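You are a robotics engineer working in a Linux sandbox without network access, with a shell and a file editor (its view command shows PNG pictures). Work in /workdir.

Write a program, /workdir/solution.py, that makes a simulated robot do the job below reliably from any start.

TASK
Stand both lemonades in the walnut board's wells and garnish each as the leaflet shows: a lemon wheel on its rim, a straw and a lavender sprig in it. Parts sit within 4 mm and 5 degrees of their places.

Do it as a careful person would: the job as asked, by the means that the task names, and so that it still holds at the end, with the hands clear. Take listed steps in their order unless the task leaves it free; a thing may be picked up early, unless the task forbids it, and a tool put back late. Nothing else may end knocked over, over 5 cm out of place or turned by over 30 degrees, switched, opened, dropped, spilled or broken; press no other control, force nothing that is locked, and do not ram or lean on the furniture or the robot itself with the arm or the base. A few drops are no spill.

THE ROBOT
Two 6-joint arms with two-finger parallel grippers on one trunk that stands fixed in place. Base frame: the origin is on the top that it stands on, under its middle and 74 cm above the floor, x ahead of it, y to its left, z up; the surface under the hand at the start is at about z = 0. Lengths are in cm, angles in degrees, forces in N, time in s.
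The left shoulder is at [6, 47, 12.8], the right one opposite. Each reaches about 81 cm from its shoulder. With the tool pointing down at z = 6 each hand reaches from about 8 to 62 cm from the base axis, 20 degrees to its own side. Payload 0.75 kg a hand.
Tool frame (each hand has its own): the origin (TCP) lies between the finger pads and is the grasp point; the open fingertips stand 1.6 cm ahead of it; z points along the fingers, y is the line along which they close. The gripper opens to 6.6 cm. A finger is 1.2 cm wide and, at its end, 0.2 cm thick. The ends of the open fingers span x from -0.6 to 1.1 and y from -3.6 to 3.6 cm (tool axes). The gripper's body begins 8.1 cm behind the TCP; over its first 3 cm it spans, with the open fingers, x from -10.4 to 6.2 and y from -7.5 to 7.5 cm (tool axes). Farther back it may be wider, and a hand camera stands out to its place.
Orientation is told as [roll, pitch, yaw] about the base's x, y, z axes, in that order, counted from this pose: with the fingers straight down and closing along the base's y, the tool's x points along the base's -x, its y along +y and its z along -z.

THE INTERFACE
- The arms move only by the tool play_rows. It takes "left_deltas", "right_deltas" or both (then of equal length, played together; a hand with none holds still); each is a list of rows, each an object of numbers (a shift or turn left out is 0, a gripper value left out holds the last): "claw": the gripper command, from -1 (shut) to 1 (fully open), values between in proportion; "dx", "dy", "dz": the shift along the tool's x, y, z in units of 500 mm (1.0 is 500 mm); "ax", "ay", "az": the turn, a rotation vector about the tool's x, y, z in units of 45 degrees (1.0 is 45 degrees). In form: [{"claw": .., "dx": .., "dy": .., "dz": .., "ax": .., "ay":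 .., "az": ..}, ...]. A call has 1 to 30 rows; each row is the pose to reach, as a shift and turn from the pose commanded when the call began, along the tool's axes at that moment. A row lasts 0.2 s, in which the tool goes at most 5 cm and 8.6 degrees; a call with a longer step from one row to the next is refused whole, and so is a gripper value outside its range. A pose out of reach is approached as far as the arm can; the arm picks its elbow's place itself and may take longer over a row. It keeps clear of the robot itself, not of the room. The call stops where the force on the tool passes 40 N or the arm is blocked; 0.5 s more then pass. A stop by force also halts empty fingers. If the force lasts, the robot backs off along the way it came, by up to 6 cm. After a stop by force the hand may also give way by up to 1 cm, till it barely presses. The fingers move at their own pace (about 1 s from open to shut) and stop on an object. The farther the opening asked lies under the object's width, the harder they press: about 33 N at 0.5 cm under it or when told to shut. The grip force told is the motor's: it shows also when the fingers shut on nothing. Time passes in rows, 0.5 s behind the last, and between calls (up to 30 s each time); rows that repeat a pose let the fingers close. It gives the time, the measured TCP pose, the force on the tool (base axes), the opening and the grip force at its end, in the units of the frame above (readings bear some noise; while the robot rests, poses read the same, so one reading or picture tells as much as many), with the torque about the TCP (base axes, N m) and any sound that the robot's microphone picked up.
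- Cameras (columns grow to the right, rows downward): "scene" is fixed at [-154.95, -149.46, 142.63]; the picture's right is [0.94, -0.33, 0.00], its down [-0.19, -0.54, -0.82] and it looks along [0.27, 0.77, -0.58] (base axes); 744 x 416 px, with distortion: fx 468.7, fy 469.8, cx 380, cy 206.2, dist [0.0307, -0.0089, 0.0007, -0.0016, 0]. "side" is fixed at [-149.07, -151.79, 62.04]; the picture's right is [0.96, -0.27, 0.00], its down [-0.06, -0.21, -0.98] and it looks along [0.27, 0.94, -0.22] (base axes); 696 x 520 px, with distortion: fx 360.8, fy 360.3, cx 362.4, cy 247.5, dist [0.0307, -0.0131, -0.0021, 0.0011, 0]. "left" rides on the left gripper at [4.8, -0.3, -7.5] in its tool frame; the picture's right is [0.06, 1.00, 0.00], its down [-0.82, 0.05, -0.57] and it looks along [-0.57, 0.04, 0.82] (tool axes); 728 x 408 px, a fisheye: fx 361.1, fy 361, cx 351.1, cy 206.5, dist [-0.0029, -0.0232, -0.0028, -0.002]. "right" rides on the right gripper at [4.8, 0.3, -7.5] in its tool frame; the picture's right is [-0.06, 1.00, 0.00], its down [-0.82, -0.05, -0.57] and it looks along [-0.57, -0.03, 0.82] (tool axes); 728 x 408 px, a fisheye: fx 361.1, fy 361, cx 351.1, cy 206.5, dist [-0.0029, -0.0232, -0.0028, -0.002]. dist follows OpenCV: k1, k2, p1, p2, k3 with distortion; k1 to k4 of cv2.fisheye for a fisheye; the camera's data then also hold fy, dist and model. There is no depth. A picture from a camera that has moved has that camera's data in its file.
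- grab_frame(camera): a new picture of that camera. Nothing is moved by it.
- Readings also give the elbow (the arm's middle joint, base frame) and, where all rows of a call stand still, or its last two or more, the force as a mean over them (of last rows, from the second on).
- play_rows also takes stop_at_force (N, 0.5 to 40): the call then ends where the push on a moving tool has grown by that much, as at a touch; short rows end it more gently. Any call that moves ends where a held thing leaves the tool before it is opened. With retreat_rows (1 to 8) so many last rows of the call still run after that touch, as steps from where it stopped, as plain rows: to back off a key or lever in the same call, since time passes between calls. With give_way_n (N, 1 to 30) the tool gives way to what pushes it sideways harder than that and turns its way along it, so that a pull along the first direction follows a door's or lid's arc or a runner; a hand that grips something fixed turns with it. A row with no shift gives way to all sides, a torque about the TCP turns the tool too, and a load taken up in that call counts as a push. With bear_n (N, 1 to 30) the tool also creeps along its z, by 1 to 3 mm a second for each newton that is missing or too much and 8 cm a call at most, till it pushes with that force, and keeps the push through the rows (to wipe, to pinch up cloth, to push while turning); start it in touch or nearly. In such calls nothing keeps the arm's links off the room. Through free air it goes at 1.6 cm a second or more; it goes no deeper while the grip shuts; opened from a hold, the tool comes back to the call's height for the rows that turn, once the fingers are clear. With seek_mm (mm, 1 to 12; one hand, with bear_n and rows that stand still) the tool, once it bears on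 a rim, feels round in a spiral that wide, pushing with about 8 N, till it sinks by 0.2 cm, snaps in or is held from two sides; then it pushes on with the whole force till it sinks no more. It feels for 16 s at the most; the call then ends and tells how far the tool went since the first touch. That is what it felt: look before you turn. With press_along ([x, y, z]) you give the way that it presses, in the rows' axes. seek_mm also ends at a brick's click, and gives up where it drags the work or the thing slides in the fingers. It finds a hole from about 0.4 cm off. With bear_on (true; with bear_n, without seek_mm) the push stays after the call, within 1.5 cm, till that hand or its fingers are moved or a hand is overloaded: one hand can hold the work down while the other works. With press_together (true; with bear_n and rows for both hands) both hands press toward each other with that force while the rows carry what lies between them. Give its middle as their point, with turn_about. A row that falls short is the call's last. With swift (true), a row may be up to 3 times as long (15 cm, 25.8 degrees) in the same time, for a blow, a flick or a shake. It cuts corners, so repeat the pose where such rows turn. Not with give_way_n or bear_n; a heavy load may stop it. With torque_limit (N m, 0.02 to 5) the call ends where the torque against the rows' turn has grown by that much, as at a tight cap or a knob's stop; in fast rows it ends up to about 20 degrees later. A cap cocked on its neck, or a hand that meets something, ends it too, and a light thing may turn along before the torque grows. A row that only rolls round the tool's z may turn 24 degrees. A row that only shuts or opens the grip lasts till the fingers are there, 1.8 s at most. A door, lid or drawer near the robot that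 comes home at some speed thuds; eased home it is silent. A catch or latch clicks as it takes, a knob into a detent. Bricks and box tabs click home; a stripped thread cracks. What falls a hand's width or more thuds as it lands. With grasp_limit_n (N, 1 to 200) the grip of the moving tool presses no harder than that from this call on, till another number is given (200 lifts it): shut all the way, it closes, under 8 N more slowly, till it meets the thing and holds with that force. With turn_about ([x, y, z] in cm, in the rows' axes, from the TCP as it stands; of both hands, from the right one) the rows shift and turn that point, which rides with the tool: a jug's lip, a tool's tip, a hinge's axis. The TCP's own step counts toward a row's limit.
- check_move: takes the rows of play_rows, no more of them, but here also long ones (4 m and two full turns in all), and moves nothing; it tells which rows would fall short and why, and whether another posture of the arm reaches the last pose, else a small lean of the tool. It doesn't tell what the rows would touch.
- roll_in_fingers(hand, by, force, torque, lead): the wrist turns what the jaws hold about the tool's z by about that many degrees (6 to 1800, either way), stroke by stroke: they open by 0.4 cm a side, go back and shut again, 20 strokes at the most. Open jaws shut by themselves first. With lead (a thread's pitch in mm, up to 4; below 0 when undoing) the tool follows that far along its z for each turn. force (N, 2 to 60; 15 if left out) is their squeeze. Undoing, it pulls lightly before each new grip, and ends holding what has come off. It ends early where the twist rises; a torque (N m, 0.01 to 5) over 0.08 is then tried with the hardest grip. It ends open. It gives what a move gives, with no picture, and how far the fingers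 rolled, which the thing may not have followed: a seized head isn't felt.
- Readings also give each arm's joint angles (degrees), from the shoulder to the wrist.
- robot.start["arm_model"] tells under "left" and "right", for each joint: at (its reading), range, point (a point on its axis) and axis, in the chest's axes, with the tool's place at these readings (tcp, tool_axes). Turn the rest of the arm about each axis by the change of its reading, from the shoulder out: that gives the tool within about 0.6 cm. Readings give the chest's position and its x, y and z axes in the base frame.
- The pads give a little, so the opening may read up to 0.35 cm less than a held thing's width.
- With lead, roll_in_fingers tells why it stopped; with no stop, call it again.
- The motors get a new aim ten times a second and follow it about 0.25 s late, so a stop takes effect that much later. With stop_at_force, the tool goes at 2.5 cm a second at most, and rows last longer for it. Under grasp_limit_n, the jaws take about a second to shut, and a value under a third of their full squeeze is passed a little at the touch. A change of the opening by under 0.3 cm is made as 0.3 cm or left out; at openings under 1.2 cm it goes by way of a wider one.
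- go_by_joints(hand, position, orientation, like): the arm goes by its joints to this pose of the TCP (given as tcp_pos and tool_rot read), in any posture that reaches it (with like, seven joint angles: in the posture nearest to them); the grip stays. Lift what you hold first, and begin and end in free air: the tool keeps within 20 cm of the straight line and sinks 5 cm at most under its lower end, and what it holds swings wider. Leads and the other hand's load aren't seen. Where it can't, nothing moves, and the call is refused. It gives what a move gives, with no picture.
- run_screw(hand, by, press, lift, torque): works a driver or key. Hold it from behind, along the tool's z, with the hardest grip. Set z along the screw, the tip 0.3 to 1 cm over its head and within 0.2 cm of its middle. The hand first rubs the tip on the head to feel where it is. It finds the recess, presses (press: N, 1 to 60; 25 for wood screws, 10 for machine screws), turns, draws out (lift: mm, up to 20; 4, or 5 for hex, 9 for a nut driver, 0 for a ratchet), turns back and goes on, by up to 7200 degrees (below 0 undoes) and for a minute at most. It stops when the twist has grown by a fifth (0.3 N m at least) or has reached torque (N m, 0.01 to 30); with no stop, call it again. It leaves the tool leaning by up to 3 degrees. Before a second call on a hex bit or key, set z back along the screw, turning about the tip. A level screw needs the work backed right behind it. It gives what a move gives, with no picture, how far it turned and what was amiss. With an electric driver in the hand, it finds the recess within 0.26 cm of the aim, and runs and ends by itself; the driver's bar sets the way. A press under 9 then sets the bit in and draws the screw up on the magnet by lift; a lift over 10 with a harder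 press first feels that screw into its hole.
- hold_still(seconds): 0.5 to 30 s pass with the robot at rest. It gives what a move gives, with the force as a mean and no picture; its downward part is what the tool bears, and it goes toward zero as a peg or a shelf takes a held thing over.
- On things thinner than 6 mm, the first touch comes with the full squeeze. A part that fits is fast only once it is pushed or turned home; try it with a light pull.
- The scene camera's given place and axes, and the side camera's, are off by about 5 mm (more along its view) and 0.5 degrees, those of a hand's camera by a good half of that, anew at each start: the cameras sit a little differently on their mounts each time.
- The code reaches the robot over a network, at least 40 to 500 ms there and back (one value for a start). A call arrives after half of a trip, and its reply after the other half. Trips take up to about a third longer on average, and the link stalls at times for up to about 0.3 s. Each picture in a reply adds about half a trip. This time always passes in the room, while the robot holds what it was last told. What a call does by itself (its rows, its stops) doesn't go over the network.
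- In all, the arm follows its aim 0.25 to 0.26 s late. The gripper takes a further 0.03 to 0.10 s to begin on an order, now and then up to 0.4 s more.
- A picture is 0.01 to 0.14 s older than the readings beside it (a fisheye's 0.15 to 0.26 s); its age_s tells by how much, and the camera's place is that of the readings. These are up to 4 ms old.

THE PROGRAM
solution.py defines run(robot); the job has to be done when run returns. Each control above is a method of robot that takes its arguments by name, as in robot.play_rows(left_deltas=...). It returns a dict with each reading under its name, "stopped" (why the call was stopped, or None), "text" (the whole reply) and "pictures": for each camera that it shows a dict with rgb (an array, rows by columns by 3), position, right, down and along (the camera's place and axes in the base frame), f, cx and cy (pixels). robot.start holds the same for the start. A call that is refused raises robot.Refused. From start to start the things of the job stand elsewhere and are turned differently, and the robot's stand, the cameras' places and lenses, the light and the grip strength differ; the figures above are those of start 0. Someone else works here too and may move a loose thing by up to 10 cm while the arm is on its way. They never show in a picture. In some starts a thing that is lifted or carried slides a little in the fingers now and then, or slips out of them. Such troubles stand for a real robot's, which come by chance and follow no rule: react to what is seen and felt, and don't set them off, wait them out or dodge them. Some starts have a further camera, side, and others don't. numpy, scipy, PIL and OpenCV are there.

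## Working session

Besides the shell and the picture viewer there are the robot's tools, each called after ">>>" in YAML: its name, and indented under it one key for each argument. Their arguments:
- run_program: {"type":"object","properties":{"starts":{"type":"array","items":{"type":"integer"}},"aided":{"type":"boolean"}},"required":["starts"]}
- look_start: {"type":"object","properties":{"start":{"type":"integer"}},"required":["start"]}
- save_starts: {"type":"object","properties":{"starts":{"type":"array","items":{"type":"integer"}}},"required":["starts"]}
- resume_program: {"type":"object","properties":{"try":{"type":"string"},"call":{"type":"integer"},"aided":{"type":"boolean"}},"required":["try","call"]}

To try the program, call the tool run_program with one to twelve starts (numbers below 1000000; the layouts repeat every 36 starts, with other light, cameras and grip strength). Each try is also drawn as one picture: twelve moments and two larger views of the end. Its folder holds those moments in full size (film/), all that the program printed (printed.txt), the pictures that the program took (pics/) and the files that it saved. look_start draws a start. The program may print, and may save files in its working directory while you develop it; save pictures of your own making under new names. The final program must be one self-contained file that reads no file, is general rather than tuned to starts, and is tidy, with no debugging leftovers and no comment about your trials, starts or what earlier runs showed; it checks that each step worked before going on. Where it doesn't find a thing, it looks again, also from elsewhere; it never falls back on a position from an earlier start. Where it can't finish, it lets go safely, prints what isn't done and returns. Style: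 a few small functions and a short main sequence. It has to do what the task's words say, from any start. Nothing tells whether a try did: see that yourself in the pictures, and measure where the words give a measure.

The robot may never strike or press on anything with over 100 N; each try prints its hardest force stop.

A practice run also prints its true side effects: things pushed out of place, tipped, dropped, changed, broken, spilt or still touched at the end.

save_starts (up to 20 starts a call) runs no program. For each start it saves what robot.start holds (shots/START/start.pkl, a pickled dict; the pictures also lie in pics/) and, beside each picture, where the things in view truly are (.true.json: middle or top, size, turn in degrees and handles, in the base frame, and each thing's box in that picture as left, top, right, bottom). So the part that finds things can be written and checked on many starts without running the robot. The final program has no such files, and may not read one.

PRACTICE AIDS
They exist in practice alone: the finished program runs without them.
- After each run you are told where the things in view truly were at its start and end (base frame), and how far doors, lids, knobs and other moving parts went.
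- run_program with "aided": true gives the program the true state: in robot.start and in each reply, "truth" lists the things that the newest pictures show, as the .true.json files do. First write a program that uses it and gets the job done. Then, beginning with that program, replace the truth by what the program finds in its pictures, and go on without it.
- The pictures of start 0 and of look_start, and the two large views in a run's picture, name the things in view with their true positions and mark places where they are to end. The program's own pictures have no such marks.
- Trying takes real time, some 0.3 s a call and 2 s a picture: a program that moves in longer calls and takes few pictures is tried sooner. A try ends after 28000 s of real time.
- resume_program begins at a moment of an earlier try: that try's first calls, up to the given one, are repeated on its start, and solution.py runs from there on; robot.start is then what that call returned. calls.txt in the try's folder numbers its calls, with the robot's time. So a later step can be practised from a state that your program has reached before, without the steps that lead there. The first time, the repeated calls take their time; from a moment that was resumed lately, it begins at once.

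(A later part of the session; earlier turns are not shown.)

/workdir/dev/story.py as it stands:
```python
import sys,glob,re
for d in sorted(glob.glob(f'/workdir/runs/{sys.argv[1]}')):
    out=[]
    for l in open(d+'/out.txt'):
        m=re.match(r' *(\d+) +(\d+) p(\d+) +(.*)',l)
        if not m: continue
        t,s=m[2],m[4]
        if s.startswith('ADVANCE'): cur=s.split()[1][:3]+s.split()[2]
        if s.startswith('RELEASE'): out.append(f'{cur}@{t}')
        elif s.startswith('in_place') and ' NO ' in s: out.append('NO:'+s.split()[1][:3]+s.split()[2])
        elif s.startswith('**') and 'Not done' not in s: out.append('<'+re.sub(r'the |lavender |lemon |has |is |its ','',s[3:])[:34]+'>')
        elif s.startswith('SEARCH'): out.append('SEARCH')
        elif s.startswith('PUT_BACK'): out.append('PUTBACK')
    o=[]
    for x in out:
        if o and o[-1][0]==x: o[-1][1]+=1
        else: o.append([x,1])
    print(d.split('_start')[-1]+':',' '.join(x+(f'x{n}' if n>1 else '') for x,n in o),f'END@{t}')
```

>>> run_program:
  starts: [1,15,31,22,23,25,26,27,29,30,32,33]
  aided: true

```text
start 1: the program ran to its end; ended at 1835 s after 1089 calls; force stops 0; side effects: none; picture: runs/030_start1/film.png
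truly, at the start (base frame, cm): walnut serving board middle [15.5, -6.9, 0.9], turned -90.0 degrees; slim lemonade glass middle [7.0, 14.1, 7.5], turned -61.0 degrees; slit lemon wheel middle [7.3, -26.2, 3.2], turned -4.0 degrees; copper straw middle [23.4, -28.9, 10.6], turned -108.0 degrees; cut lavender sprig middle [27.2, 5.2, 11.2], turned -105.0 degrees; slim lemonade glass middle [7.8, 25.9, 7.5], turned -58.0 degrees; slit lemon wheel middle [6.9, -31.8, 3.2], turned -4.0 degrees; copper straw middle [21.7, -34.2, 10.6], turned -108.0 degrees; cut lavender sprig middle [33.3, 17.7, 11.2], turned -90.0 degrees; bamboo straw holder middle [22.6, -31.5, 2.5], turned -108.0 degrees; leaflet middle [44.4, -11.8, 13.3], turned -98.0 degrees; steel garnish dish middle [10.4, -29.2, 1.8], turned -94.0 degrees; white bud vase middle [32.2, 20.0, 3.5], turned -88.0 degrees
truly, at the end (base frame, cm): walnut serving board middle [15.5, -6.9, 0.9], turned -90.0 degrees; slim lemonade glass middle [15.5, -0.8, 8.3], turned -61.0 degrees; slit lemon wheel middle [15.5, 1.9, 15.4], turned 91.0 degrees; copper straw middle [16.1, -1.3, 12.0], turned -92.0 degrees; cut lavender sprig middle [14.8, -1.3, 13.5], turned -71.0 degrees; slim lemonade glass middle [15.8, -13.0, 8.3], turned -58.0 degrees; slit lemon wheel middle [6.9, -31.8, 3.2], turned -4.0 degrees; copper straw middle [16.4, -12.4, 12.0], turned -102.0 degrees; cut lavender sprig middle [15.2, -12.4, 13.5], turned -98.0 degrees; bamboo straw holder middle [22.6, -31.5, 2.5], turned -108.0 degrees; steel garnish dish middle [10.4, -29.2, 1.8], turned -94.0 degrees; white bud vase middle [32.2, 20.0, 3.5], turned -88.0 degrees; leaflet middle [44.4, -11.8, 13.3], turned -98.0 degrees; white bud vase middle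 [27.2, 7.8, 3.5], turned -104.0 degrees

start 15: the program ran to its end; ended at 2306 s after 1359 calls; force stops 0; side effects: gn sprig1 broken; gn sprig2 broken; picture: runs/030_start15/film.png
truly, at the start (base frame, cm): walnut serving board middle [16.4, -4.0, 0.9], turned -78.0 degrees; slim lemonade glass middle [-2.9, 16.0, 7.5], turned -58.0 degrees; slit lemon wheel middle [-0.7, -28.0, 3.2], turned 30.0 degrees; copper straw middle [18.1, -30.7, 10.6], turned -86.0 degrees; cut lavender sprig middle [8.7, 19.2, 11.2], turned -125.0 degrees; slim lemonade glass middle [9.8, 33.2, 7.5], turned -86.0 degrees; slit lemon wheel middle [2.1, -32.8, 3.2], turned 30.0 degrees; copper straw middle [18.6, -36.3, 10.6], turned -86.0 degrees; cut lavender sprig middle [25.4, 17.8, 11.2], turned -102.0 degrees; bamboo straw holder middle [18.4, -33.5, 2.5], turned -86.0 degrees; white bud vase middle [24.9, 20.3, 3.5], turned -100.0 degrees; white bud vase middle [9.6, 21.6, 3.5], turned -124.0 degrees; steel garnish dish middle [3.6, -28.7, 1.8], turned -60.0 degrees
truly, at the end (base frame, cm): walnut serving board middle [16.4, -4.0, 0.9], turned -78.0 degrees; slim lemonade glass middle [17.6, -10.1, 8.3], turned -39.0 degrees; slit lemon wheel middle [14.4, 4.4, 15.4], turned 103.0 degrees; copper straw middle [15.9, 1.3, 12.0], turned -85.0 degrees; cut lavender sprig middle [16.9, -9.6, 13.5], turned 156.0 degrees; slim lemonade glass middle [15.1, 1.8, 8.3], turned 140.0 degrees; slit lemon wheel middle [2.1, -32.8, 3.2], turned 30.0 degrees; copper straw middle [18.0, -9.3, 12.0], turned -6.0 degrees; cut lavender sprig middle [14.7, 1.1, 13.5], turned -81.0 degrees; white bud vase middle [9.6, 21.6, 3.5], turned -124.0 degrees; leaflet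 middle [45.7, -2.8, 13.3], turned -83.0 degrees; white bud vase middle [24.9, 20.3, 3.5], turned -100.0 degrees; bamboo straw holder middle [18.4, -33.5, 2.5], turned -86.0 degrees; steel garnish dish middle [3.6, -28.7, 1.8], turned -60.0 degrees
CRASH ", **self.rows(aims)))
              ~~~~~~~~~^^^^^^^^^^^^^^^^^^^^^^^^^^^^^^^^
  File "solution.py", line 698, in call
    return getattr(self.robot, control)(**arguments)
           ~~~~~~~~~~~~~~~~~~~~~~~~~~~~^^^^^^^^^^^^^
  File "solution.py", line 1600, in call
    if CTX['t'] > LIMIT: raise RuntimeError('time cap')
                         ^^^^^^^^^^^^^^^^^^^^^^^^^^^^^^
RuntimeError: time cap

start 31: the program ran to its end; ended at 2018 s after 1260 calls; force stops 0; side effects: none; picture: runs/030_start31/film.png
truly, at the start (base frame, cm): walnut serving board middle [21.2, -9.5, 0.9], turned -101.0 degrees; slim lemonade glass middle [7.9, 12.9, 7.5], turned -107.0 degrees; slit lemon wheel middle [1.4, -25.6, 3.2], turned 12.0 degrees; copper straw middle [35.7, -32.8, 10.6], turned -122.0 degrees; cut lavender sprig middle [20.9, 12.2, 11.2], turned -78.0 degrees; slim lemonade glass middle [0.9, 21.7, 7.5], turned -79.0 degrees; slit lemon wheel middle [2.5, -31.1, 3.2], turned 12.0 degrees; copper straw middle [32.7, -37.6, 10.6], turned -122.0 degrees; cut lavender sprig middle [22.4, 23.6, 11.2], turned -80.0 degrees; leaflet middle [44.0, 1.3, 13.3], turned -97.0 degrees; bamboo straw holder middle [34.2, -35.2, 2.5], turned -122.0 degrees; white bud vase middle [19.7, 14.5, 3.5], turned -76.0 degrees; white bud vase middle [20.9, 25.7, 3.5], turned -78.0 degrees; steel garnish dish middle [5.2, -27.7, 1.8], turned -78.0 degrees
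truly, at the end (base frame, cm): walnut serving board middle [21.2, -9.4, 0.9], turned -101.0 degrees; slim lemonade glass middle [22.4, -3.6, 8.3], turned -77.0 degrees; slit lemon wheel middle [23.0, -1.0, 15.4], turned 79.0 degrees; copper straw middle [21.0, -15.0, 12.0], turned -79.0 degrees; cut lavender sprig middle [19.7, -14.8, 13.5], turned -57.0 degrees; slim lemonade glass middle [20.1, -15.3, 8.3], turned -50.0 degrees; slit lemon wheel middle [2.5, -31.1, 3.2], turned 12.0 degrees; copper straw middle [22.9, -4.1, 12.0], turned -75.0 degrees; cut lavender sprig middle [21.7, -3.9, 13.5], turned -107.0 degrees; white bud vase middle [20.9, 25.7, 3.5], turned -78.0 degrees; bamboo straw holder middle [34.2, -35.2, 2.5], turned -122.0 degrees; steel garnish dish middle [5.2, -27.7, 1.8], turned -78.0 degrees; white bud vase middle [19.6, 14.5, 3.5], turned -76.0 degrees

start 22: the program ran to its end; ended at 1905 s after 1118 calls; force stops 0; side effects: none; picture: runs/030_start22/film.png
truly, at the start (base frame, cm): walnut serving board middle [18.5, -0.9, 0.9], turned -109.0 degrees; slim lemonade glass middle [12.6, 22.7, 7.5], turned -106.0 degrees; slit lemon wheel middle [6.4, -20.8, 3.2], turned -15.0 degrees; copper straw middle [22.6, -24.2, 10.6], turned -100.0 degrees; cut lavender sprig middle [27.7, 19.5, 11.2], turned -91.0 degrees; slim lemonade glass middle [14.9, 33.0, 7.5], turned -60.0 degrees; slit lemon wheel middle [5.0, -26.3, 3.2], turned -15.0 degrees; copper straw middle [21.7, -29.7, 10.6], turned -100.0 degrees; cut lavender sprig middle [28.0, 29.3, 11.2], turned -71.0 degrees; leaflet middle [46.1, -3.4, 13.3], turned -88.0 degrees; white bud vase middle [27.1, 22.0, 3.5], turned -90.0 degrees; white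 bud vase middle [26.2, 31.1, 3.5], turned -69.0 degrees; bamboo straw holder middle [22.1, -27.0, 2.5], turned -100.0 degrees; steel garnish dish middle [9.0, -24.4, 1.8], turned -105.0 degrees
truly, at the end (base frame, cm): walnut serving board middle [18.5, -0.9, 0.9], turned -109.0 degrees; slim lemonade glass middle [16.3, -6.5, 8.3], turned -104.0 degrees; slit lemon wheel middle [21.5, 7.1, 15.4], turned -108.0 degrees; copper straw middle [20.9, 4.1, 12.0], turned -94.0 degrees; cut lavender sprig middle [19.7, 4.4, 13.5], turned -100.0 degrees; slim lemonade glass middle [20.6, 4.6, 8.3], turned 26.0 degrees; slit lemon wheel middle [15.4, -9.0, 15.4], turned -110.0 degrees; copper straw middle [17.1, -6.2, 12.0], turned -89.0 degrees; cut lavender sprig middle [16.0, -5.7, 13.5], turned -103.0 degrees; white bud vase middle [26.2, 31.1, 3.5], turned -69.0 degrees; bamboo straw holder middle [22.2, -27.0, 2.5], turned -100.0 degrees; white bud vase middle [27.1, 22.0, 3.5], turned -90.0 degrees; steel garnish dish middle [9.0, -24.4, 1.8], turned -105.0 degrees

start 23: the program ran to its end; ended at 1439 s after 902 calls; force stops 0; side effects: gn sprig2 broken; picture: runs/030_start23/film.png
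truly, at the start (base frame, cm): walnut serving board middle [20.3, -1.4, 0.9], turned -102.0 degrees; slim lemonade glass middle [17.9, 19.5, 7.5], turned -60.0 degrees; slit lemon wheel middle [1.3, -21.0, 3.2], turned 3.0 degrees; copper straw middle [24.2, -25.6, 10.6], turned -114.0 degrees; cut lavender sprig middle [29.1, 18.9, 11.2], turned -97.0 degrees; slim lemonade glass middle [6.4, 31.7, 7.5], turned -87.0 degrees; slit lemon wheel middle [1.6, -26.6, 3.2], turned 3.0 degrees; copper straw middle [22.0, -30.7, 10.6], turned -114.0 degrees; cut lavender sprig middle [28.5, 34.3, 11.2], turned -98.0 degrees; white bud vase middle [28.8, 21.4, 3.5], turned -96.0 degrees; leaflet middle [44.7, -6.1, 13.3], turned -89.0 degrees; white bud vase middle [27.7, 36.8, 3.5], turned -96.0 degrees; bamboo straw holder middle [23.1, -28.1, 2.5], turned -114.0 degrees; steel garnish dish middle [4.8, -23.6, 1.8], turned -87.0 degrees
truly, at the end (base frame, cm): walnut serving board middle [20.3, -1.4, 0.9], turned -102.0 degrees; slim lemonade glass middle [19.1, -7.2, 8.3], turned -80.0 degrees; slit lemon wheel middle [22.2, 7.2, 15.4], turned -102.0 degrees; copper straw middle [22.0, 3.8, 12.0], turned -100.0 degrees; cut lavender sprig middle [18.6, -6.5, 13.5], turned -94.0 degrees; slim lemonade glass middle [21.6, 4.5, 8.3], turned -170.0 degrees; slit lemon wheel middle [18.4, -9.8, 15.4], turned -102.0 degrees; copper straw middle [19.8, -6.9, 12.0], turned -69.0 degrees; cut lavender sprig middle [20.7, 4.3, 13.5], turned -113.0 degrees; white bud vase middle [27.7, 36.8, 3.5], turned -96.0 degrees; bamboo straw holder middle [23.1, -28.1, 2.5], turned -114.0 degrees; white bud vase middle [28.8, 21.4, 3.5], turned -96.0 degrees; steel garnish dish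 middle [4.8, -23.6, 1.8], turned -87.0 degrees

start 25: the program ran to its end; ended at 2306 s after 1210 calls; force stops 0; side effects: none; picture: runs/030_start25/film.png
truly, at the start (base frame, cm): walnut serving board middle [23.2, 1.2, 0.9], turned -93.0 degrees; slim lemonade glass middle [0.1, 14.6, 7.5], turned -88.0 degrees; slit lemon wheel middle [3.0, -20.6, 3.2], turned -19.0 degrees; copper straw middle [26.2, -19.6, 10.6], turned -63.0 degrees; cut lavender sprig middle [18.8, 24.7, 11.2], turned -109.0 degrees; slim lemonade glass middle [15.2, 35.7, 7.5], turned -110.0 degrees; slit lemon wheel middle [1.2, -25.9, 3.2], turned -19.0 degrees; copper straw middle [28.8, -24.5, 10.6], turned -63.0 degrees; cut lavender sprig middle [30.2, 24.9, 11.2], turned -77.0 degrees; leaflet middle [48.7, 2.5, 13.3], turned -100.0 degrees; white bud vase middle [28.6, 26.9, 3.5], turned -75.0 degrees; white bud vase middle [19.0, 27.3, 3.5], turned -108.0 degrees; bamboo straw holder middle [27.5, -22.1, 2.5], turned -63.0 degrees
truly, at the end (base frame, cm): walnut serving board middle [23.2, 1.2, 0.9], turned -93.0 degrees; slim lemonade glass middle [22.8, -4.8, 8.3], turned -51.0 degrees; slit lemon wheel middle [22.7, -7.5, 15.4], turned -92.0 degrees; copper straw middle [23.5, -4.2, 12.0], turned -52.0 degrees; cut lavender sprig middle [18.5, 24.7, 11.2], turned -108.0 degrees; slim lemonade glass middle [23.6, 7.0, 8.3], turned 17.0 degrees; slit lemon wheel middle [23.6, 9.8, 15.4], turned -92.0 degrees; copper straw middle [24.1, 6.6, 12.0], turned -67.0 degrees; cut lavender sprig middle [22.7, -4.8, 13.5], turned -46.0 degrees; leaflet middle [48.7, 2.5, 13.3], turned -100.0 degrees; white bud vase middle [28.6, 26.9, 3.5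], turned -75.0 degrees; white bud vase middle [19.0, 27.3, 3.5], turned -108.0 degrees; bamboo straw holder middle [27.5, -22.1, 2.5], turned -63.0 degrees; steel garnish dish middle [5.4, -24.4, 1.8], turned -109.0 degrees
CRASH ", **self.rows(aims)))
              ~~~~~~~~~^^^^^^^^^^^^^^^^^^^^^^^^^^^^^^^^
  File "solution.py", line 698, in call
    return getattr(self.robot, control)(**arguments)
           ~~~~~~~~~~~~~~~~~~~~~~~~~~~~^^^^^^^^^^^^^
  File "solution.py", line 1600, in call
    if CTX['t'] > LIMIT: raise RuntimeError('time cap')
                         ^^^^^^^^^^^^^^^^^^^^^^^^^^^^^^
RuntimeError: time cap

start 26: the program ran to its end; ended at 2300 s after 1381 calls; force stops 0; side effects: gn sprig1 broken; gn sprig2 broken; gn sprig2 is still touched; picture: runs/030_start26/film.png
truly, at the start (base frame, cm): walnut serving board middle [24.1, -0.6, 0.9], turned -60.0 degrees; slim lemonade glass middle [5.6, 20.5, 7.5], turned -103.0 degrees; slit lemon wheel middle [6.8, -23.1, 3.2], turned 12.0 degrees; copper straw middle [33.1, -21.2, 10.6], turned -114.0 degrees; cut lavender sprig middle [20.3, 20.7, 11.2], turned -82.0 degrees; slim lemonade glass middle [10.8, 30.9, 7.5], turned -82.0 degrees; slit lemon wheel middle [8.0, -28.6, 3.2], turned 12.0 degrees; copper straw middle [30.8, -26.4, 10.6], turned -114.0 degrees; cut lavender sprig middle [29.7, 21.7, 11.2], turned -94.0 degrees; bamboo straw holder middle [32.0, -23.8, 2.5], turned -114.0 degrees; white bud vase middle [28.8, 24.1, 3.5], turned -92.0 degrees; leaflet middle [50.5, -7.2, 13.3], turned -93.0 degrees; white bud vase middle [19.3, 23.1, 3.5], turned -81.0 degrees; steel garnish dish middle [10.6, -25.2, 1.8], turned -78.0 degrees
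truly, at the end (base frame, cm): walnut serving board middle [24.1, -0.6, 0.9], turned -60.0 degrees; slim lemonade glass middle [27.3, -5.7, 8.3], turned -78.0 degrees; slit lemon wheel middle [28.9, -7.8, 15.4], turned 120.0 degrees; copper straw middle [27.6, -5.0, 12.0], turned -94.0 degrees; cut lavender sprig middle [26.5, -5.3, 13.5], turned -53.0 degrees; slim lemonade glass middle [21.0, 4.7, 8.3], turned -112.0 degrees; slit lemon wheel middle [19.7, 7.0, 15.4], turned -59.0 degrees; copper straw middle [21.8, 4.4, 12.0], turned -58.0 degrees; cut lavender sprig middle [31.4, 18.4, 19.9], turned -95.0 degrees; white bud vase middle [28.8, 24.1, 3.5], turned -92.0 degrees; white bud vase middle [19.3, 23.1, 3.5], turned -81.0 degrees; leaflet middle [50.5, -7.2, 13.3], turned -93.0 degrees; steel garnish dish middle [10.6, -25.2, 1.8], turned -78.0 degrees; bamboo straw holder middle [32.0, -23.8, 2.5], turned -114.0 degrees
CRASH ", **self.rows(aims)))
              ~~~~~~~~~^^^^^^^^^^^^^^^^^^^^^^^^^^^^^^^^
  File "solution.py", line 698, in call
    return getattr(self.robot, control)(**arguments)
           ~~~~~~~~~~~~~~~~~~~~~~~~~~~~^^^^^^^^^^^^^
  File "solution.py", line 1600, in call
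    if CTX['t'] > LIMIT: raise RuntimeError('time cap')
                         ^^^^^^^^^^^^^^^^^^^^^^^^^^^^^^
RuntimeError: time cap

start 27: the program ran to its end; ended at 2300 s after 1285 calls; force stops 0; side effects: gn sprig1 is still touched; picture: runs/030_start27/film.png
truly, at the start (base frame, cm): walnut serving board middle [15.2, -5.1, 0.9], turned -95.0 degrees; slim lemonade glass middle [12.6, 14.1, 7.5], turned -126.0 degrees; slit lemon wheel middle [9.3, -22.7, 3.2], turned -29.0 degrees; copper straw middle [22.9, -29.8, 10.6], turned -71.0 degrees; cut lavender sprig middle [22.7, 14.5, 11.2], turned -91.0 degrees; slim lemonade glass middle [5.9, 29.9, 7.5], turned -77.0 degrees; slit lemon wheel middle [6.6, -27.6, 3.2], turned -29.0 degrees; copper straw middle [24.8, -35.1, 10.6], turned -71.0 degrees; cut lavender sprig middle [23.5, 28.1, 11.2], turned -81.0 degrees; leaflet middle [41.4, -2.6, 13.3], turned -85.0 degrees; white bud vase middle [22.1, 17.0, 3.5], turned -90.0 degrees; bamboo straw holder middle [23.8, -32.5, 2.5], turned -71.0 degrees; steel garnish dish middle [10.8, -26.8, 1.8], turned -119.0 degrees; white bud vase middle [22.1, 30.3, 3.5], turned -79.0 degrees
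truly, at the end (base frame, cm): walnut serving board middle [15.2, -5.1, 0.9], turned -95.0 degrees; slim lemonade glass middle [14.7, -11.2, 8.3], turned -139.0 degrees; slit lemon wheel middle [15.7, 3.6, 15.4], turned -100.0 degrees; copper straw middle [15.4, -10.7, 12.0], turned -82.0 degrees; cut lavender sprig middle [17.9, 4.6, 28.5], turned -76.0 degrees; slim lemonade glass middle [15.7, 0.9, 8.3], turned -31.0 degrees; slit lemon wheel middle [14.2, -13.9, 15.4], turned -91.0 degrees; copper straw middle [16.5, 1.8, 11.8], turned -55.0 degrees; cut lavender sprig middle [14.2, -10.5, 13.5], turned 175.0 degrees; steel garnish dish middle [10.9, -26.8, 1.8], turned -119.0 degrees; bamboo straw holder middle [23.8, -32.5, 2.5], turned -71.0 degrees; white bud vase middle [22.1, 17.0, 3.5], turned -90.0 degrees; leaflet middle [41.4, -2.6, 13.3], turned -85.0 degrees; white bud vase middle [22.1, 30.3, 3.5], turned -79.0 degrees
CRASH "hold_still", seconds=0.5))
              ~~~~~~~~~^^^^^^^^^^^^^^^^^^^^^^^^^^^
  File "solution.py", line 698, in call
    return getattr(self.robot, control)(**arguments)
           ~~~~~~~~~~~~~~~~~~~~~~~~~~~~^^^^^^^^^^^^^
  File "solution.py", line 1600, in call
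    if CTX['t'] > LIMIT: raise RuntimeError('time cap')
                         ^^^^^^^^^^^^^^^^^^^^^^^^^^^^^^
RuntimeError: time cap

start 29: the program ran to its end; ended at 1662 s after 1037 calls; force stops 0; side effects: none; picture: runs/030_start29/film.png
truly, at the start (base frame, cm): walnut serving board middle [17.0, 2.3, 0.9], turned -82.0 degrees; slim lemonade glass middle [3.5, 20.2, 7.5], turned -90.0 degrees; slit lemon wheel middle [4.8, -17.2, 3.2], turned 9.0 degrees; copper straw middle [32.6, -18.7, 10.6], turned -75.0 degrees; cut lavender sprig middle [27.6, 17.8, 11.2], turned -95.0 degrees; slim lemonade glass middle [15.5, 23.1, 7.5], turned -111.0 degrees; slit lemon wheel middle [5.7, -22.7, 3.2], turned 9.0 degrees; copper straw middle [34.0, -24.1, 10.6], turned -75.0 degrees; cut lavender sprig middle [15.5, 32.4, 11.2], turned -56.0 degrees; leaflet middle [42.3, 9.3, 13.3], turned -92.0 degrees; white bud vase middle [27.2, 20.3, 3.5], turned -94.0 degrees; bamboo straw holder middle [33.3, -21.4, 2.5], turned -75.0 degrees; white bud vase middle [13.3, 33.8, 3.5], turned -54.0 degrees; steel garnish dish middle [8.6, -19.4, 1.8], turned -81.0 degrees
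truly, at the end (base frame, cm): walnut serving board middle [17.0, 2.3, 0.9], turned -82.0 degrees; slim lemonade glass middle [17.8, -3.8, 8.3], turned -69.0 degrees; slit lemon wheel middle [18.2, -6.4, 15.4], turned -82.0 degrees; copper straw middle [18.3, -3.1, 12.0], turned -53.0 degrees; cut lavender sprig middle [17.1, -3.3, 13.5], turned -165.0 degrees; slim lemonade glass middle [16.3, 8.2, 8.3], turned -165.0 degrees; slit lemon wheel middle [15.9, 10.8, 15.4], turned 100.0 degrees; copper straw middle [17.0, 7.7, 12.0], turned -57.0 degrees; cut lavender sprig middle [15.7, 7.7, 13.5], turned -50.0 degrees; white bud vase middle [13.3, 33.8, 3.5], turned -54.0 degrees; white bud vase middle [27.2, 20.4, 3.5], turned -93.0 degrees; bamboo straw holder middle [33.3, -21.4, 2.5], turned -75.0 degrees; steel garnish dish middle [8.6, -19.4, 1.8], turned -82.0 degrees; leaflet middle [42.3, 9.3, 13.3], turned -92.0 degrees

start 30: the program ran to its end; ended at 2302 s after 1453 calls; force stops 0; side effects: none; picture: runs/030_start30/film.png
truly, at the start (base frame, cm): walnut serving board middle [21.5, -1.9, 0.9], turned -77.0 degrees; slim lemonade glass middle [3.1, 10.6, 7.5], turned -122.0 degrees; slit lemon wheel middle [1.9, -21.8, 3.2], turned 7.0 degrees; copper straw middle [26.4, -21.7, 10.6], turned -99.0 degrees; cut lavender sprig middle [22.3, 22.3, 11.2], turned -88.0 degrees; slim lemonade glass middle [2.6, 20.7, 7.5], turned -112.0 degrees; slit lemon wheel middle [2.5, -27.4, 3.2], turned 7.0 degrees; copper straw middle [25.5, -27.2, 10.6], turned -99.0 degrees; cut lavender sprig middle [34.7, 30.6, 11.2], turned -71.0 degrees; leaflet middle [45.5, -9.9, 13.3], turned -83.0 degrees; bamboo straw holder middle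 [26.0, -24.4, 2.5], turned -99.0 degrees; white bud vase middle [21.5, 24.8, 3.5], turned -87.0 degrees; white bud vase middle [32.9, 32.5, 3.5], turned -69.0 degrees; steel garnish dish middle [5.5, -24.2, 1.8], turned -83.0 degrees
truly, at the end (base frame, cm): walnut serving board middle [21.5, -1.9, 0.9], turned -77.0 degrees; slim lemonade glass middle [20.2, 4.0, 8.3], turned -91.0 degrees; slit lemon wheel middle [19.6, 6.6, 15.4], turned -77.0 degrees; copper straw middle [24.2, -8.9, 11.9], turned -40.0 degrees; cut lavender sprig middle [19.9, 3.2, 13.5], turned -56.0 degrees; slim lemonade glass middle [23.0, -7.8, 8.3], turned -87.0 degrees; slit lemon wheel middle [23.7, -10.4, 15.4], turned -77.0 degrees; copper straw middle [21.1, 3.4, 12.0], turned -64.0 degrees; cut lavender sprig middle [23.8, -9.2, 13.0], turned -167.0 degrees; bamboo straw holder middle [26.0, -24.4, 2.5], turned -99.0 degrees; steel garnish dish middle [5.5, -24.2, 1.8], turned -83.0 degrees; leaflet middle [45.5, -9.9, 13.3], turned -83.0 degrees; white bud vase middle [21.5, 24.8, 3.5], turned -87.0 degrees; white bud vase middle [32.9, 32.5, 3.5], turned -70.0 degrees
CRASH ", **self.rows(aims)))
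              ~~~~~~~~~^^^^^^^^^^^^^^^^^^^^^^^^^^^^^^^^
  File "solution.py", line 698, in call
    return getattr(self.robot, control)(**arguments)
           ~~~~~~~~~~~~~~~~~~~~~~~~~~~~^^^^^^^^^^^^^
  File "solution.py", line 1600, in call
    if CTX['t'] > LIMIT: raise RuntimeError('time cap')
                         ^^^^^^^^^^^^^^^^^^^^^^^^^^^^^^
RuntimeError: time cap

start 32: the program ran to its end; ended at 2300 s after 1469 calls; force stops 0; side effects: gn sprig1 is still touched; picture: runs/030_start32/film.png
truly, at the start (base frame, cm): walnut serving board middle [16.8, 0.1, 0.9], turned -108.0 degrees; slim lemonade glass middle [8.6, 24.7, 7.5], turned -103.0 degrees; slit lemon wheel middle [4.1, -23.8, 3.2], turned 27.0 degrees; copper straw middle [23.2, -19.1, 10.6], turned -55.0 degrees; cut lavender sprig middle [30.6, 19.3, 11.2], turned -86.0 degrees; slim lemonade glass middle [15.0, 34.8, 7.5], turned -80.0 degrees; slit lemon wheel middle [6.7, -28.8, 3.2], turned 27.0 degrees; copper straw middle [26.4, -23.7, 10.6], turned -55.0 degrees; cut lavender sprig middle [23.8, 25.0, 11.2], turned -102.0 degrees; leaflet middle [47.6, 8.2, 13.3], turned -81.0 degrees; bamboo straw holder middle [24.8, -21.4, 2.5], turned -55.0 degrees; white bud vase middle [29.8, 21.7, 3.5], turned -85.0 degrees; white bud vase middle [23.2, 27.5, 3.5], turned -100.0 degrees; steel garnish dish middle [8.4, -24.7, 1.8], turned -63.0 degrees
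truly, at the end (base frame, cm): walnut serving board middle [17.0, -0.1, 0.9], turned -108.0 degrees; slim lemonade glass middle [18.8, 5.6, 8.3], turned -65.0 degrees; slit lemon wheel middle [19.6, 8.2, 15.4], turned 73.0 degrees; copper straw middle [23.2, -19.1, 10.6], turned -55.0 degrees; cut lavender sprig middle [24.2, 6.8, 28.2], turned 173.0 degrees; slim lemonade glass middle [15.0, 34.8, 7.5], turned -80.0 degrees; slit lemon wheel middle [6.6, -28.8, 3.2], turned 27.0 degrees; copper straw middle [19.3, 4.7, 12.0], turned -61.0 degrees; cut lavender sprig middle [23.9, 25.0, 11.2], turned -103.0 degrees; white bud vase middle [23.2, 27.5, 3.5], turned -100.0 degrees; white bud vase middle [29.8, 21.7, 3.5], turned -85.0 degrees; leaflet middle [47.6, 8.2, 13.3], turned -81.0 degrees
CRASH ", **self.rows(aims)))
              ~~~~~~~~~^^^^^^^^^^^^^^^^^^^^^^^^^^^^^^^^
  File "solution.py", line 698, in call
    return getattr(self.robot, control)(**arguments)
           ~~~~~~~~~~~~~~~~~~~~~~~~~~~~^^^^^^^^^^^^^
  File "solution.py", line 1600, in call
    if CTX['t'] > LIMIT: raise RuntimeError('time cap')
                         ^^^^^^^^^^^^^^^^^^^^^^^^^^^^^^
RuntimeError: time cap

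start 33: the program ran to its end; ended at 2302 s after 1250 calls; force stops 0; side effects: none; picture: runs/030_start33/film.png
truly, at the start (base frame, cm): walnut serving board middle [19.0, 2.9, 0.9], turned -93.0 degrees; slim lemonade glass middle [1.0, 12.4, 7.5], turned -109.0 degrees; slit lemon wheel middle [10.8, -16.2, 3.2], turned -38.0 degrees; copper straw middle [30.3, -23.1, 10.6], turned -91.0 degrees; cut lavender sprig middle [17.4, 24.2, 11.2], turned -56.0 degrees; slim lemonade glass middle [1.7, 26.6, 7.5], turned -113.0 degrees; copper straw middle [30.1, -28.7, 10.6], turned -91.0 degrees; cut lavender sprig middle [31.1, 21.9, 11.2], turned -62.0 degrees; leaflet middle [48.7, 3.2, 13.3], turned -86.0 degrees; white bud vase middle [29.0, 23.4, 3.5], turned -60.0 degrees; bamboo straw holder middle [30.2, -25.9, 2.5], turned -91.0 degrees; white bud vase middle [15.4, 25.8, 3.5], turned -55.0 degrees; steel garnish dish middle [11.7, -20.5, 1.8], turned -128.0 degrees
truly, at the end (base frame, cm): walnut serving board middle [19.1, 2.9, 0.9], turned -93.0 degrees; slim lemonade glass middle [18.7, -3.2, 8.3], turned -66.0 degrees; slit lemon wheel middle [19.6, 11.4, 15.4], turned -95.0 degrees; copper straw middle [19.5, -2.9, 12.0], turned -103.0 degrees; cut lavender sprig middle [18.2, -2.7, 13.5], turned -69.0 degrees; slim lemonade glass middle [19.5, 8.7, 8.3], turned -74.0 degrees; slit lemon wheel middle [18.5, -5.9, 15.4], turned -92.0 degrees; copper straw middle [20.0, 8.2, 12.0], turned -64.0 degrees; cut lavender sprig middle [20.8, 7.4, 13.2], turned -75.0 degrees; white bud vase middle [29.0, 23.4, 3.5], turned -60.0 degrees; white bud vase middle [15.4, 25.8, 3.5], turned -55.0 degrees; leaflet middle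 [48.7, 3.2, 13.3], turned -86.0 degrees; bamboo straw holder middle [30.2, -25.9, 2.5], turned -91.0 degrees; steel garnish dish middle [11.7, -20.5, 1.8], turned -128.0 degrees
CRASH ", **self.rows(aims)))
              ~~~~~~~~~^^^^^^^^^^^^^^^^^^^^^^^^^^^^^^^^
  File "solution.py", line 698, in call
    return getattr(self.robot, control)(**arguments)
           ~~~~~~~~~~~~~~~~~~~~~~~~~~~~^^^^^^^^^^^^^
  File "solution.py", line 1600, in call
    if CTX['t'] > LIMIT: raise RuntimeError('time cap')
                         ^^^^^^^^^^^^^^^^^^^^^^^^^^^^^^
RuntimeError: time cap
```

```bash
cd /workdir; python3 dev/story.py '030_*'; python3 dev/t_rel.py '030_*'
```

```text
1: Gla1@366 Gla0@488 Whe0@659 <right arm falls short of aim>x5 <right arm no clear way to where it> <right arm falls short of aim>x2 <right arm no clear way to where it> Str0@1184 Str1@1347 Spr1@1546 Spr0@1737 END@1835
15: Gla1@363 Gla0@536 Whe0@688 <right arm no clear way to where it> <right arm falls short of aim>x6 <right arm no clear way to where it> <right arm falls short of aim> Str0@1266 Str1@1450 Spr1@1621 NO:Spr1x2 Spr1@1848 NO:Spr1x2 Spr1@2094 Spr0@2268 END@2306
22: Gla1@331 Gla0@481 NO:Whe0 <wheel did not go into place> Whe0@730 Whe1@878 Str0@1053 Str1@1237 Spr1@1410 Spr0@1572 NO:Spr0x2 Spr0@1808 END@1904
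23: Gla1@301 Gla0@428 Whe0@572 Whe1@705 Str0@864 Str1@1019 Spr1@1160 Spr0@1356 END@1439
25: Gla1@384 Gla0@546 Whe0@728 Whe1@886 Str0@1085 Str1@1278 Spr1@1477 NO:Spr1x2 Spr1@1724 NO:Spr1x2 Spr1@1994 NO:Spr1x2 Spr1@2261 NO:Spr1 END@2306
26: Gla1@378 Gla0@515 Whe0@658 Whe1@818 Str0@978 Str1@1157 Spr1@1323 NO:Spr1x2 NO:Str1x2 Str1@1604 Spr1@1743 NO:Spr1x2 Spr1@1979 NO:Spr1x2 Spr1@2225 END@2300
27: Gla1@350 Gla0@501 Whe0@650 Whe1@818 Str0@983 Str1@1174 Spr1@1351 NO:Spr1x2 NO:Str1x2 Str1@1689 Spr1@1832 Spr0@2020 NO:Str0 NO:Spr0 NO:Str0 NO:Spr0 <sprig not where it was> SEARCH NO:Str0 NO:Spr0 NO:Str0 NO:Spr0 NO:Str0 END@2300
29: Gla1@309 Gla0@430 Whe0@572 Whe1@716 Str0@864 Str1@1036 Spr1@1197 NO:Spr1x2 Spr1@1400 Spr0@1557 END@1662
30: Gla1@344 Gla0@467 Whe0@623 Whe1@771 Str0@925 Str1@1099 Spr1@1259 Spr0@1426 NO:Spr0x2 NO:Str0x2 Str0@1709 Spr0@1842 NO:Spr0x2 Spr0@2056 NO:Whe1 NO:Spr1 NO:Whe1 NO:Spr1 Whe1@2274 NO:Str1 NO:Spr1 END@2302
31: Gla1@385 Gla0@512 Whe0@643 <right arm falls short of aim>x9 Str0@1186 Str1@1354 Spr1@1546 Spr0@1710 NO:Spr0x2 Spr0@1938 END@2018
32: <glass not clearly seen at place>x11 NO:Gla0 <glass did not go into place> Gla0@720 Whe0@858 <straw slipped out of fingers> SEARCH Str0@1088 Spr0@1261 NO:Spr0x2 Spr0@1472 NO:Spr0x2 Spr0@1709 NO:Spr0x2 Spr0@1931 NO:Spr0x2 Spr0@2164 NO:Spr0x2 END@2300
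33: Gla1@399 Gla0@566 Whe0@746 Whe1@918 Str0@1117 Str1@1309 Spr1@1504 NO:Spr1x2 NO:Str1x2 Str1@1863 Spr1@2024 Spr0@2196 NO:Spr0x2 END@2302
 1 l yaw  -58 pitch 55 z 13.86 true 14.0 t1 lean [0.68 1.1 ] gap 0.99 -> t1  fell  -32
 1 l yaw  -40 pitch 54 z 13.81 true 13.8 t1 lean [0.98 1.06] gap 0.99 -> t2  fell   40
15 l yaw -118 pitch 58 z 13.79 true 13.8 t2 lean [-0.86  0.89] gap 0.85 -> t15 fell   44
15 r yaw   59 pitch 37 z 13.93 true 14.0 t1 lean [ 1.17 -1.06] gap 0.86 -> t14 fell -115
15 r yaw   53 pitch 38 z 13.80 true 13.8 t1 lean [ 0.95 -0.85] gap 0.90 -> t2  fell  -53
15 l yaw  -40 pitch 54 z 13.84 true 13.8 t2 lean [1.1  1.36] gap 0.84 -> t2  fell    0
22 l yaw  -72 pitch 47 z 13.97 true 13.8 t2 lean [1.21 1.38] gap 0.86 -> t2  fell   72
22 l yaw  -79 pitch 47 z 13.84 true 13.8 t1 lean [0.4  0.99] gap 0.86 -> t14 fell  144
22 l yaw  -67 pitch 40 z 13.80 true 13.7 t1 lean [0.62 0.88] gap 0.86 -> t2  fell   67
23 l yaw  -59 pitch 47 z 13.99 true 13.9 t2 lean [1.2  1.12] gap 0.90 -> t2  fell   14
23 l yaw  -58 pitch 48 z 13.91 true 13.9 t2 lean [0.9  0.98] gap 0.81 -> t3  fell   32
25 l yaw  -56 pitch 47 z 13.84 true 13.9 t2 lean [0.83 1.06] gap 0.91 -> t4  fell   -3
25 l yaw  -74 pitch 47 z 13.78 true 13.7 t2 lean [0.43 1.18] gap 0.94 -> t16 fell   40
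25 r yaw   44 pitch 47 z 13.93 true 13.9 t2 lean [ 0.8 -1.1] gap 0.88 -> t5  fell  -89
25 r yaw   50 pitch 38 z 13.79 true 13.7 t2 lean [ 1.01 -1.23] gap 0.96 -> t5  fell  -95
26 l yaw  -87 pitch 57 z 13.81 true 13.9 t1 lean [-0.78  1.63] gap 0.80 -> t15 fell   89
26 r yaw   71 pitch 47 z 13.98 true 13.9 t1 lean [ 0.75 -1.02] gap 0.80 -> t13 fell -129
26 r yaw   66 pitch 36 z 13.89 true 14.1 t1 lean [ 1.09 -0.84] gap 0.88 -> t13 fell -119
26 r yaw   72 pitch 39 z 13.99 true 14.0 t1 lean [ 0.58 -0.83] gap 0.95 -> t2  fell  -46
27 l yaw -118 pitch 57 z 13.82 true 13.7 t1 lean [-1.02  1.37] gap 0.95 -> t13 fell  145
27 r yaw   35 pitch 54 z 13.82 true 13.8 t2 lean [ 1.29 -1.1 ] gap 0.95 -> t2  fell    0
27 l yaw  -47 pitch 57 z 13.93 true 13.8 t4 lean [-0.29  4.17] gap 0.97 -> t12 fell   86
29 l yaw -122 pitch 55 z 13.78 true 13.6 t2 lean [-0.71  1.18] gap 0.83 -> t4  fell   71
29 r yaw   55 pitch 42 z 13.78 true 13.8 t2 lean [ 0.91 -0.79] gap 0.93 -> t1  fell  170
29 l yaw  -57 pitch 48 z 13.77 true 13.7 t2 lean [0.77 1.32] gap 0.93 -> t2  fell   57
30 l yaw -108 pitch 57 z 13.92 true 13.9 t1 lean [-0.95  1.21] gap 0.83 -> t2  fell  108
30 l yaw  -47 pitch 54 z 13.77 true 13.8 t2 lean [0.9  1.22] gap 0.83 -> t14 fell  112
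30 l yaw  -53 pitch 42 z 13.86 true 13.8 t3 lean [1.05 1.62] gap 0.83 -> t13 fell   32
30 l yaw  -52 pitch 55 z 13.77 true 13.7 t2 lean [1.07 1.63] gap 0.76 -> t2  fell  -65
31 l yaw  -49 pitch 61 z 13.76 true 13.8 t2 lean [1.6 1.2] gap 0.90 -> t2  fell -131
31 l yaw  -51 pitch 55 z 13.90 true 14.0 t1 lean [0.73 1.03] gap 0.95 -> t12 fell  131
31 l yaw  -63 pitch 48 z 13.93 true 13.9 t1 lean [0.71 1.12] gap 0.92 -> t2  fell   63
32 l yaw  -59 pitch 47 z 13.99 true 14.0 t1 lean [1.17 0.93] gap 0.94 -> t15 fell   66
32 l yaw  -66 pitch 47 z 13.94 true 13.8 t2 lean [1.32 1.08] gap 1.01 -> t15 fell   61
32 l yaw  -65 pitch 47 z 13.76 true 13.6 t2 lean [1.24 1.29] gap 0.84 -> t17 fell   63
32 l yaw  -71 pitch 48 z 13.88 true 13.8 t1 lean [1.04 1.14] gap 1.01 -> t14 fell   74
32 r yaw   81 pitch 49 z 13.87 true 13.8 t2 lean [-0.44 -1.71] gap 0.84 -> t15 fell  -66
33 l yaw  -56 pitch 48 z 13.82 true 13.9 t1 lean [0.71 1.16] gap 0.83 -> t11 fell   83
33 r yaw   43 pitch 48 z 13.73 true 13.8 t3 lean [ 0.95 -1.47] gap 0.81 -> t2  fell    0
33 l yaw  -51 pitch 54 z 13.93 true 14.0 t1 lean [0.77 0.76] gap 0.88 -> t13 fell   29
```

```bash
cd /workdir; awk '$2>=1180 && $2<=1400' runs/030_start23/out.txt | cut -c1-175; echo; awk '$2>=2255' runs/030_start26/out.txt | head -14| cut -c1-175; cat runs/030_start*/out.txt | grep '!!' | grep -v check_move | cut -c18-120 | sed 's/[0-9.]\+/N/g' | sort | uniq -c | sort -rn | head
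```

```text
 767  1197 p177   compare #59 Straw at [19.28 -6.96 12.06] tilt 0.24 | err [-0.07 -0.    0.06] true tilt 0 | q 83:96/53:96/64:82/14:32 68:127/62:128/76:156/0:0 60:124/52:112/4
 767  1197 p177   in_place Straw 1 YES [-0.13 -0.07  0.06]
 767  1197 p177   compare #60 Sprig at [18.17 -6.48 13.69] tilt 1.16 | err [0.02 0.08 0.19] true tilt 2 | q 1:67/58:70/26:59/9:26 68:127/62:128/76:156/0:0 62:124/51:112/43:124
 767  1197 p177   in_place Sprig 1 YES [ 0.09 -0.12  0.14]
 767  1197 p177 ADVANCE Sprig 0 {}
 767  1197 p177  PICK
 770  1207 p177   grip 6.6 left [ 15.45  -0.67  30.75 -58.5   47.88  -2.07] F [-0.7, -1.4, 0.7] gap 6.58
 778  1219 p179   sight #61 Sprig at [28.14 34.57 11.13] tilt 23.64 | err [ 0.14  0.2  -0.07] true tilt 24 | q 43:56/49:52 sd 0.11 2.72
 782  1224 p180   sight #62 Sprig at [28.01 34.67 11.03] tilt 23.45 | err [ 0.01  0.3  -0.17] true tilt 24 | q 24:27/42:56/52:53 sd 0.11 2.68
 783  1227 p180    settle 1 ok [-0.02  0.04 -0.13] [0.39 0.06 0.03] F [-0.2, -0.7, -0.9]
 785  1228 p181   sight #63 Sprig at [28.04 34.68 11.04] tilt 23.56 | err [ 0.04  0.31 -0.16] true tilt 24 | q 24:30/23:27/43:56/51:52 sd 0.10 2.66
 786  1230 p181    settle 1 ok [ 0.08 -0.04 -0.02] [ 0.03 -0.02 -0.3 ] F [1.6, -1.0, 2.6]
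 788  1231 p182   sight #64 Sprig at [28.04 34.67 11.06] tilt 23.53 | err [ 0.04  0.3  -0.14] true tilt 24 | q 17:29/23:30/23:27/42:56/52:53 sd 0.09 2.64
 789  1232 p182    settle 1 ok [ 0.1   0.03 -0.07] [-0.02  0.29  0.28] F [1.2, -0.9, 1.0]
 790  1238 p182   grip 0 left [ 29.16  30.87  21.34 -50.46  26.25  11.92] F [0.2, -0.8, -0.2] gap 0.84
 791  1242 p182 ADVANCE Sprig 0 {}
 791  1242 p182  PLACE
 794  1250 p182    settle 1 ok [-0.01  0.04 -0.01] [0.   0.06 0.1 ] F [0.2, -0.2, 0.5]
 832  1306 p194   compare #65 Sprig at [19.03 -1.25 14.39] tilt 1.37 | err [ 0.1  -0.09  0.09] true tilt 2 | q 45:63/47:60/50:70/54:70/46:70/55:70/19:32 51:83/79:141/67:147/70
 832  1306 p194   plumb #66 Sprig at [18.98 -1.32 14.27] tilt 1.85 | err [ 0.05 -0.16 -0.03] true tilt 2 coarse [ 1.03 -0.96] fine [ 1.44 -1.17] sd [0.06 0.09 0.12] q 60:95/80
 839  1324 p194    settle 3 ok [ 0.06  0.04 -0.11] [0.26 0.02 0.14] F [0.1, -1.0, 0.8]
 841  1331 p194    settle 2 ok [ 0.15  0.06 -0.03] [ 0.03 -0.29  0.  ] F [0.1, 0.3, 0.0]
 851  1355 p195    settle 8 ok [-0.02  0.07  0.05] [-0.06  0.02  0.05] F [0.0, 0.8, -1.4]
 853  1356 p196   RELEASE Sprig left lean [ 1.31 -0.25] believed-true [ 0.16 -0.19  0.01] true z 13.9 tilt 2
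 854  1358 p196   grip 6.6 left [ 20.37   4.62  24.96 -58.51  48.45  -1.73] F [-0.1, -0.6, 0.4] gap 6.55
 855  1362 p196 ADVANCE Straw 0 {}
 855  1362 p196  INSPECT
 870  1385 p200   compare #68 Straw at [21.55  3.82 12.06] tilt 0.53 | err [0.04 0.08 0.06] true tilt 0 | q 81:96/68:96/60:96/16:35 68:94/76:132/54:126/0:0 63:116/65:112/71:12
 870  1385 p200   in_place Straw 0 YES [-0.04  0.06  0.03]
 870  1385 p200   compare #69 Sprig at [20.33  4.38 13.58] tilt 2.57 | err [0.12 0.14 0.08] true tilt 3 | q 14:70/49:58/42:63/17:26 67:92/76:132/54:125/0:0 62:116/67:112/73:12
 870  1385 p200   in_place Sprig 0 YES [ 0.24 -0.06  0.03]
 870  1385 p200 ADVANCE Wheel 0 {}
 870  1385 p200  INSPECT

1357  2257 p313   compare #101 Straw at [28.21 -4.76 12.04] tilt 0.12 | err [0.06 0.07 0.04] true tilt 0 | q 34:96/48:96/69:96/32:53 91:148/29:55/48:106/1:14 67:124/59:99/60:1
1357  2257 p313   in_place Straw 1 YES [-0.13  0.02  0.08]
1357  2257 p313   compare #102 Sprig at [27.14 -5.15 13.63] tilt 1.26 | err [ 0.08 -0.02  0.13] true tilt 2 | q 27:70/53:70/54:70/21:40 91:148/29:55/48:106/1:14 69:124/60:99/6
1357  2257 p313   in_place Sprig 1 YES [ 0.14 -0.18  0.09]
1357  2257 p313 ADVANCE Sprig 0 {}
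1357  2257 p313  PICK
1360  2264 p313   grip 6.6 left [ 17.4   -8.82  16.51  36.59  35.3  -18.17] F [0.3, 3.4, 0.3] gap 6.58
1368  2277 p315   sight #103 Sprig at [30.73 21.95 11.05] tilt 23.82 | err [ 0.38  0.07 -0.15] true tilt 24 | q 56:70/56:66 sd 0.13 2.67
1372  2282 p316   sight #104 Sprig at [30.65 21.96 11.01] tilt 23.67 | err [ 0.31  0.08 -0.19] true tilt 24 | q 15:28/55:70/58:66 sd 0.12 2.66
1373  2284 p316    settle 1 ok [0.07 0.16 0.05] [0.17 0.08 0.2 ] F [-0.9, 1.7, -2.4]
1375  2285 p317   sight #105 Sprig at [30.54 22.11 10.96] tilt 23.71 | err [ 0.19  0.22 -0.24] true tilt 24 | q 15:28/17:26/55:70/58:66 sd 0.11 2.63
1376  2287 p317    settle 1 ok [ 0.   -0.03 -0.06] [-0.11  0.15 -0.07] F [-0.2, -0.3, -0.6]
1378  2288 p318   sight #106 Sprig at [30.53 22.12 10.79] tilt 23.61 | err [ 0.18  0.24 -0.41] true tilt 24 | q 18:29/19:27/18:26/55:70/58:67 sd 0.09 2.61
1379  2290 p318    settle 1 ok [ 0.03 -0.05 -0.04] [-0.13 -0.13  0.04] F [1.0, -0.7, 0.6]
     27 ! play_rows ["row N (row N: the arm would meet the robot's body; short by N cm and N degrees)"]
      1 ! play_rows ['stopped in row N (right hand): the held thing left the tool; the commanded pose is now t
```

```bash
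cd /workdir; grep -rl "broken" runs/*/*.txt | head; for d in runs/026_*; do echo $d $(grep -h EXP $d/out.txt | cut -c17-) $(grep -h "grip 0" $d/out.txt | sed 's/.*gap//' | head -30| tr -d '\n') $(tail -2 $d/out.txt | head -1 | cut -c1-100); done; for d in runs/030_* runs/028_*; do echo $d $(grep -h "grip 0" $d/out.txt | awk '$NF>0.72 && $NF<1.4 {printf "%s%s ", substr($6,1,1), $NF}') "| glass" $(grep -h "grip 0" $d/out.txt | awk '$NF>5 {printf "%s ", $NF}')  "| rest" $(grep -h "grip 0" $d/out.txt | awk '$NF<.72 {printf "%s ", $NF}'); done
```

```text
runs/026_start0 EXP press 3 0.15 112 233 p23 __pycache__ dev old pics runs shots solution.py src start0 Not done: the left lavender sprig is not seen in its place.
runs/026_start10 EXP tip 3 0 0.93 147 306 p31 __pycache__ dev old pics runs shots solution.py src start0 Not done: the left lavender sprig is not seen in its place.
runs/026_start11 EXP regrip 3 0 0.85 0.92 0.92 0.92 0.92 0.92 0.93 0.92 0.9 0.97 0.84 0.87 0.87 0.87 0.87 0.87 0.87 0.87 0.87 0.87 0.87 0.87 0.87 0.87 0.85 0.87 206 408 p31 __pycache__ dev old pics runs shots solution.py src start0 Not done: the left lavender sprig is not seen in its place.
runs/026_start2 EXP press 3 0.7 1.01 185 344 p38 __pycache__ dev old pics runs shots solution.py src start0 Not done: the left lavender sprig is not seen in its place.
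runs/026_start3 EXP carry 3 0 0.96 215 469 p47 __pycache__ dev old pics runs shots solution.py src start0 Not done: the left lavender sprig is not seen in its place.
runs/026_start4 EXP carry 6 0 1.01 214 451 p47 __pycache__ dev old pics runs shots solution.py src start0 Not done: the left lavender sprig is not seen in its place.
runs/026_start8 EXP carry 10 0 0.89 220 504 p47 __pycache__ dev old pics runs shots solution.py src start0 Not done: the left lavender sprig is not seen in its place.
runs/026_start9 EXP carry 16 0 0.85 214 447 p47 __pycache__ dev old pics runs shots solution.py src start0 Not done: the left lavender sprig is not seen in its place.
runs/030_start1 l1.02 l1.05 | glass 5.54 5.51 | rest 0.61 0.68 0.68
runs/030_start15 l0.85 r0.87 r0.91 l0.88 | glass 5.54 5.5 | rest 0.51 0.67 0.67
runs/030_start22 l0.86 l0.86 l0.86 | glass 5.58 5.54 | rest 0.58 0.61 0.68 0.65
runs/030_start23 l0.9 l0.84 | glass 5.57 5.57 | rest 0.53 0.67 0.67 0.67
runs/030_start25 l0.91 l0.96 r0.88 r0.97 | glass 5.55 5.59 | rest 0.55 0.62 0.68 0.69
runs/030_start26 l0.85 r0.85 r0.9 r0.95 l0.85 | glass 5.6 5.58 | rest 0.42 0.65 0.7 0.7 0.65
runs/030_start27 l0.95 r0.95 l0.99 l0.86 | glass 5.54 5.57 | rest 0.64 0.62 0.68 0.68 0.68
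runs/030_start29 l0.83 r0.93 l0.83 | glass 5.6 5.6 | rest 0.48 0.58 0.67 0.67
runs/030_start30 l0.83 l0.83 l1.04 l0.76 | glass 5.58 5.58 | rest 0.5 0.54 0.65 0.68 0.68 0.65
runs/030_start31 l0.9 l0.84 l0.9 | glass 5.6 5.57 | rest 0.42 0.67 0.67
runs/030_start32 l0.94 l1.01 l0.84 l1.01 r0.94 r0.84 | glass 5.53 | rest 0.63 0.7 0.66
runs/030_start33 l0.86 r0.83 l0.83 | glass 5.59 5.49 | rest 0.47 0.6 0.68 0.65 0.68
runs/028_start1 l1.02 r1.02 l0.88 l0.88 l0.85 l0.95 | glass 5.61 5.51 | rest 0.54 0.68 0.68 0.68 0.51
runs/028_start13 l0.97 r1.1 l0.94 r1.01 | glass 5.5 5.59 | rest 0.41 0.66 0.68 0.68 0.67 0.7 0.67 0.6
runs/028_start14 r1.29 r1.34 r1.29 r1.34 r1.37 l0.95 r1.04 l0.95 r0.9 | glass 5.57 5.57 | rest 0.53 0.42 0.67 0.67 0.7 0.64 0.67 0.7 0.67 0.34
runs/028_start16 l0.93 r0.9 l1.15 l1.1 l1.0 l0.93 r1.25 | glass 5.58 5.6 | rest 0.5 0.65 0.65 0.65 0.5 0.5 0.68
runs/028_start17 l0.93 r0.92 l0.97 r0.94 l0.82 r1.36 | glass 5.59 5.56 | rest 0.49 0.65 0.68 0.66 0.7
runs/028_start18 l0.94 r0.85 r0.94 r0.89 r0.89 r0.88 r0.88 r0.74 | glass 5.53 5.54 | rest 0.54 0.56 0.68 0.67 0.47 0.66
runs/028_start20 l0.94 l0.86 r0.9 r0.9 r0.9 r0.9 r0.9 | glass 5.58 5.5 | rest 0.51 0.47 0.66 0.66 0.47
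runs/028_start21 l0.84 l0.91 l0.89 l0.94 l0.89 l0.86 l0.91 l0.89 | glass 5.59 5.57 | rest 0.58 0.53 0.67 0.7
runs/028_start4 l0.96 l0.96 l0.94 l0.81 r0.94 l0.91 r0.91 l1.04 l0.83 | glass 5.51 5.51 | rest 0.52 0.55 0.68 0.68 0.68
runs/028_start5 l0.97 r0.94 r0.82 r0.82 r0.9 r0.9 r0.94 | glass 5.58 5.5 | rest 0.51 0.62 0.66 0.66 0.66 0.66
```

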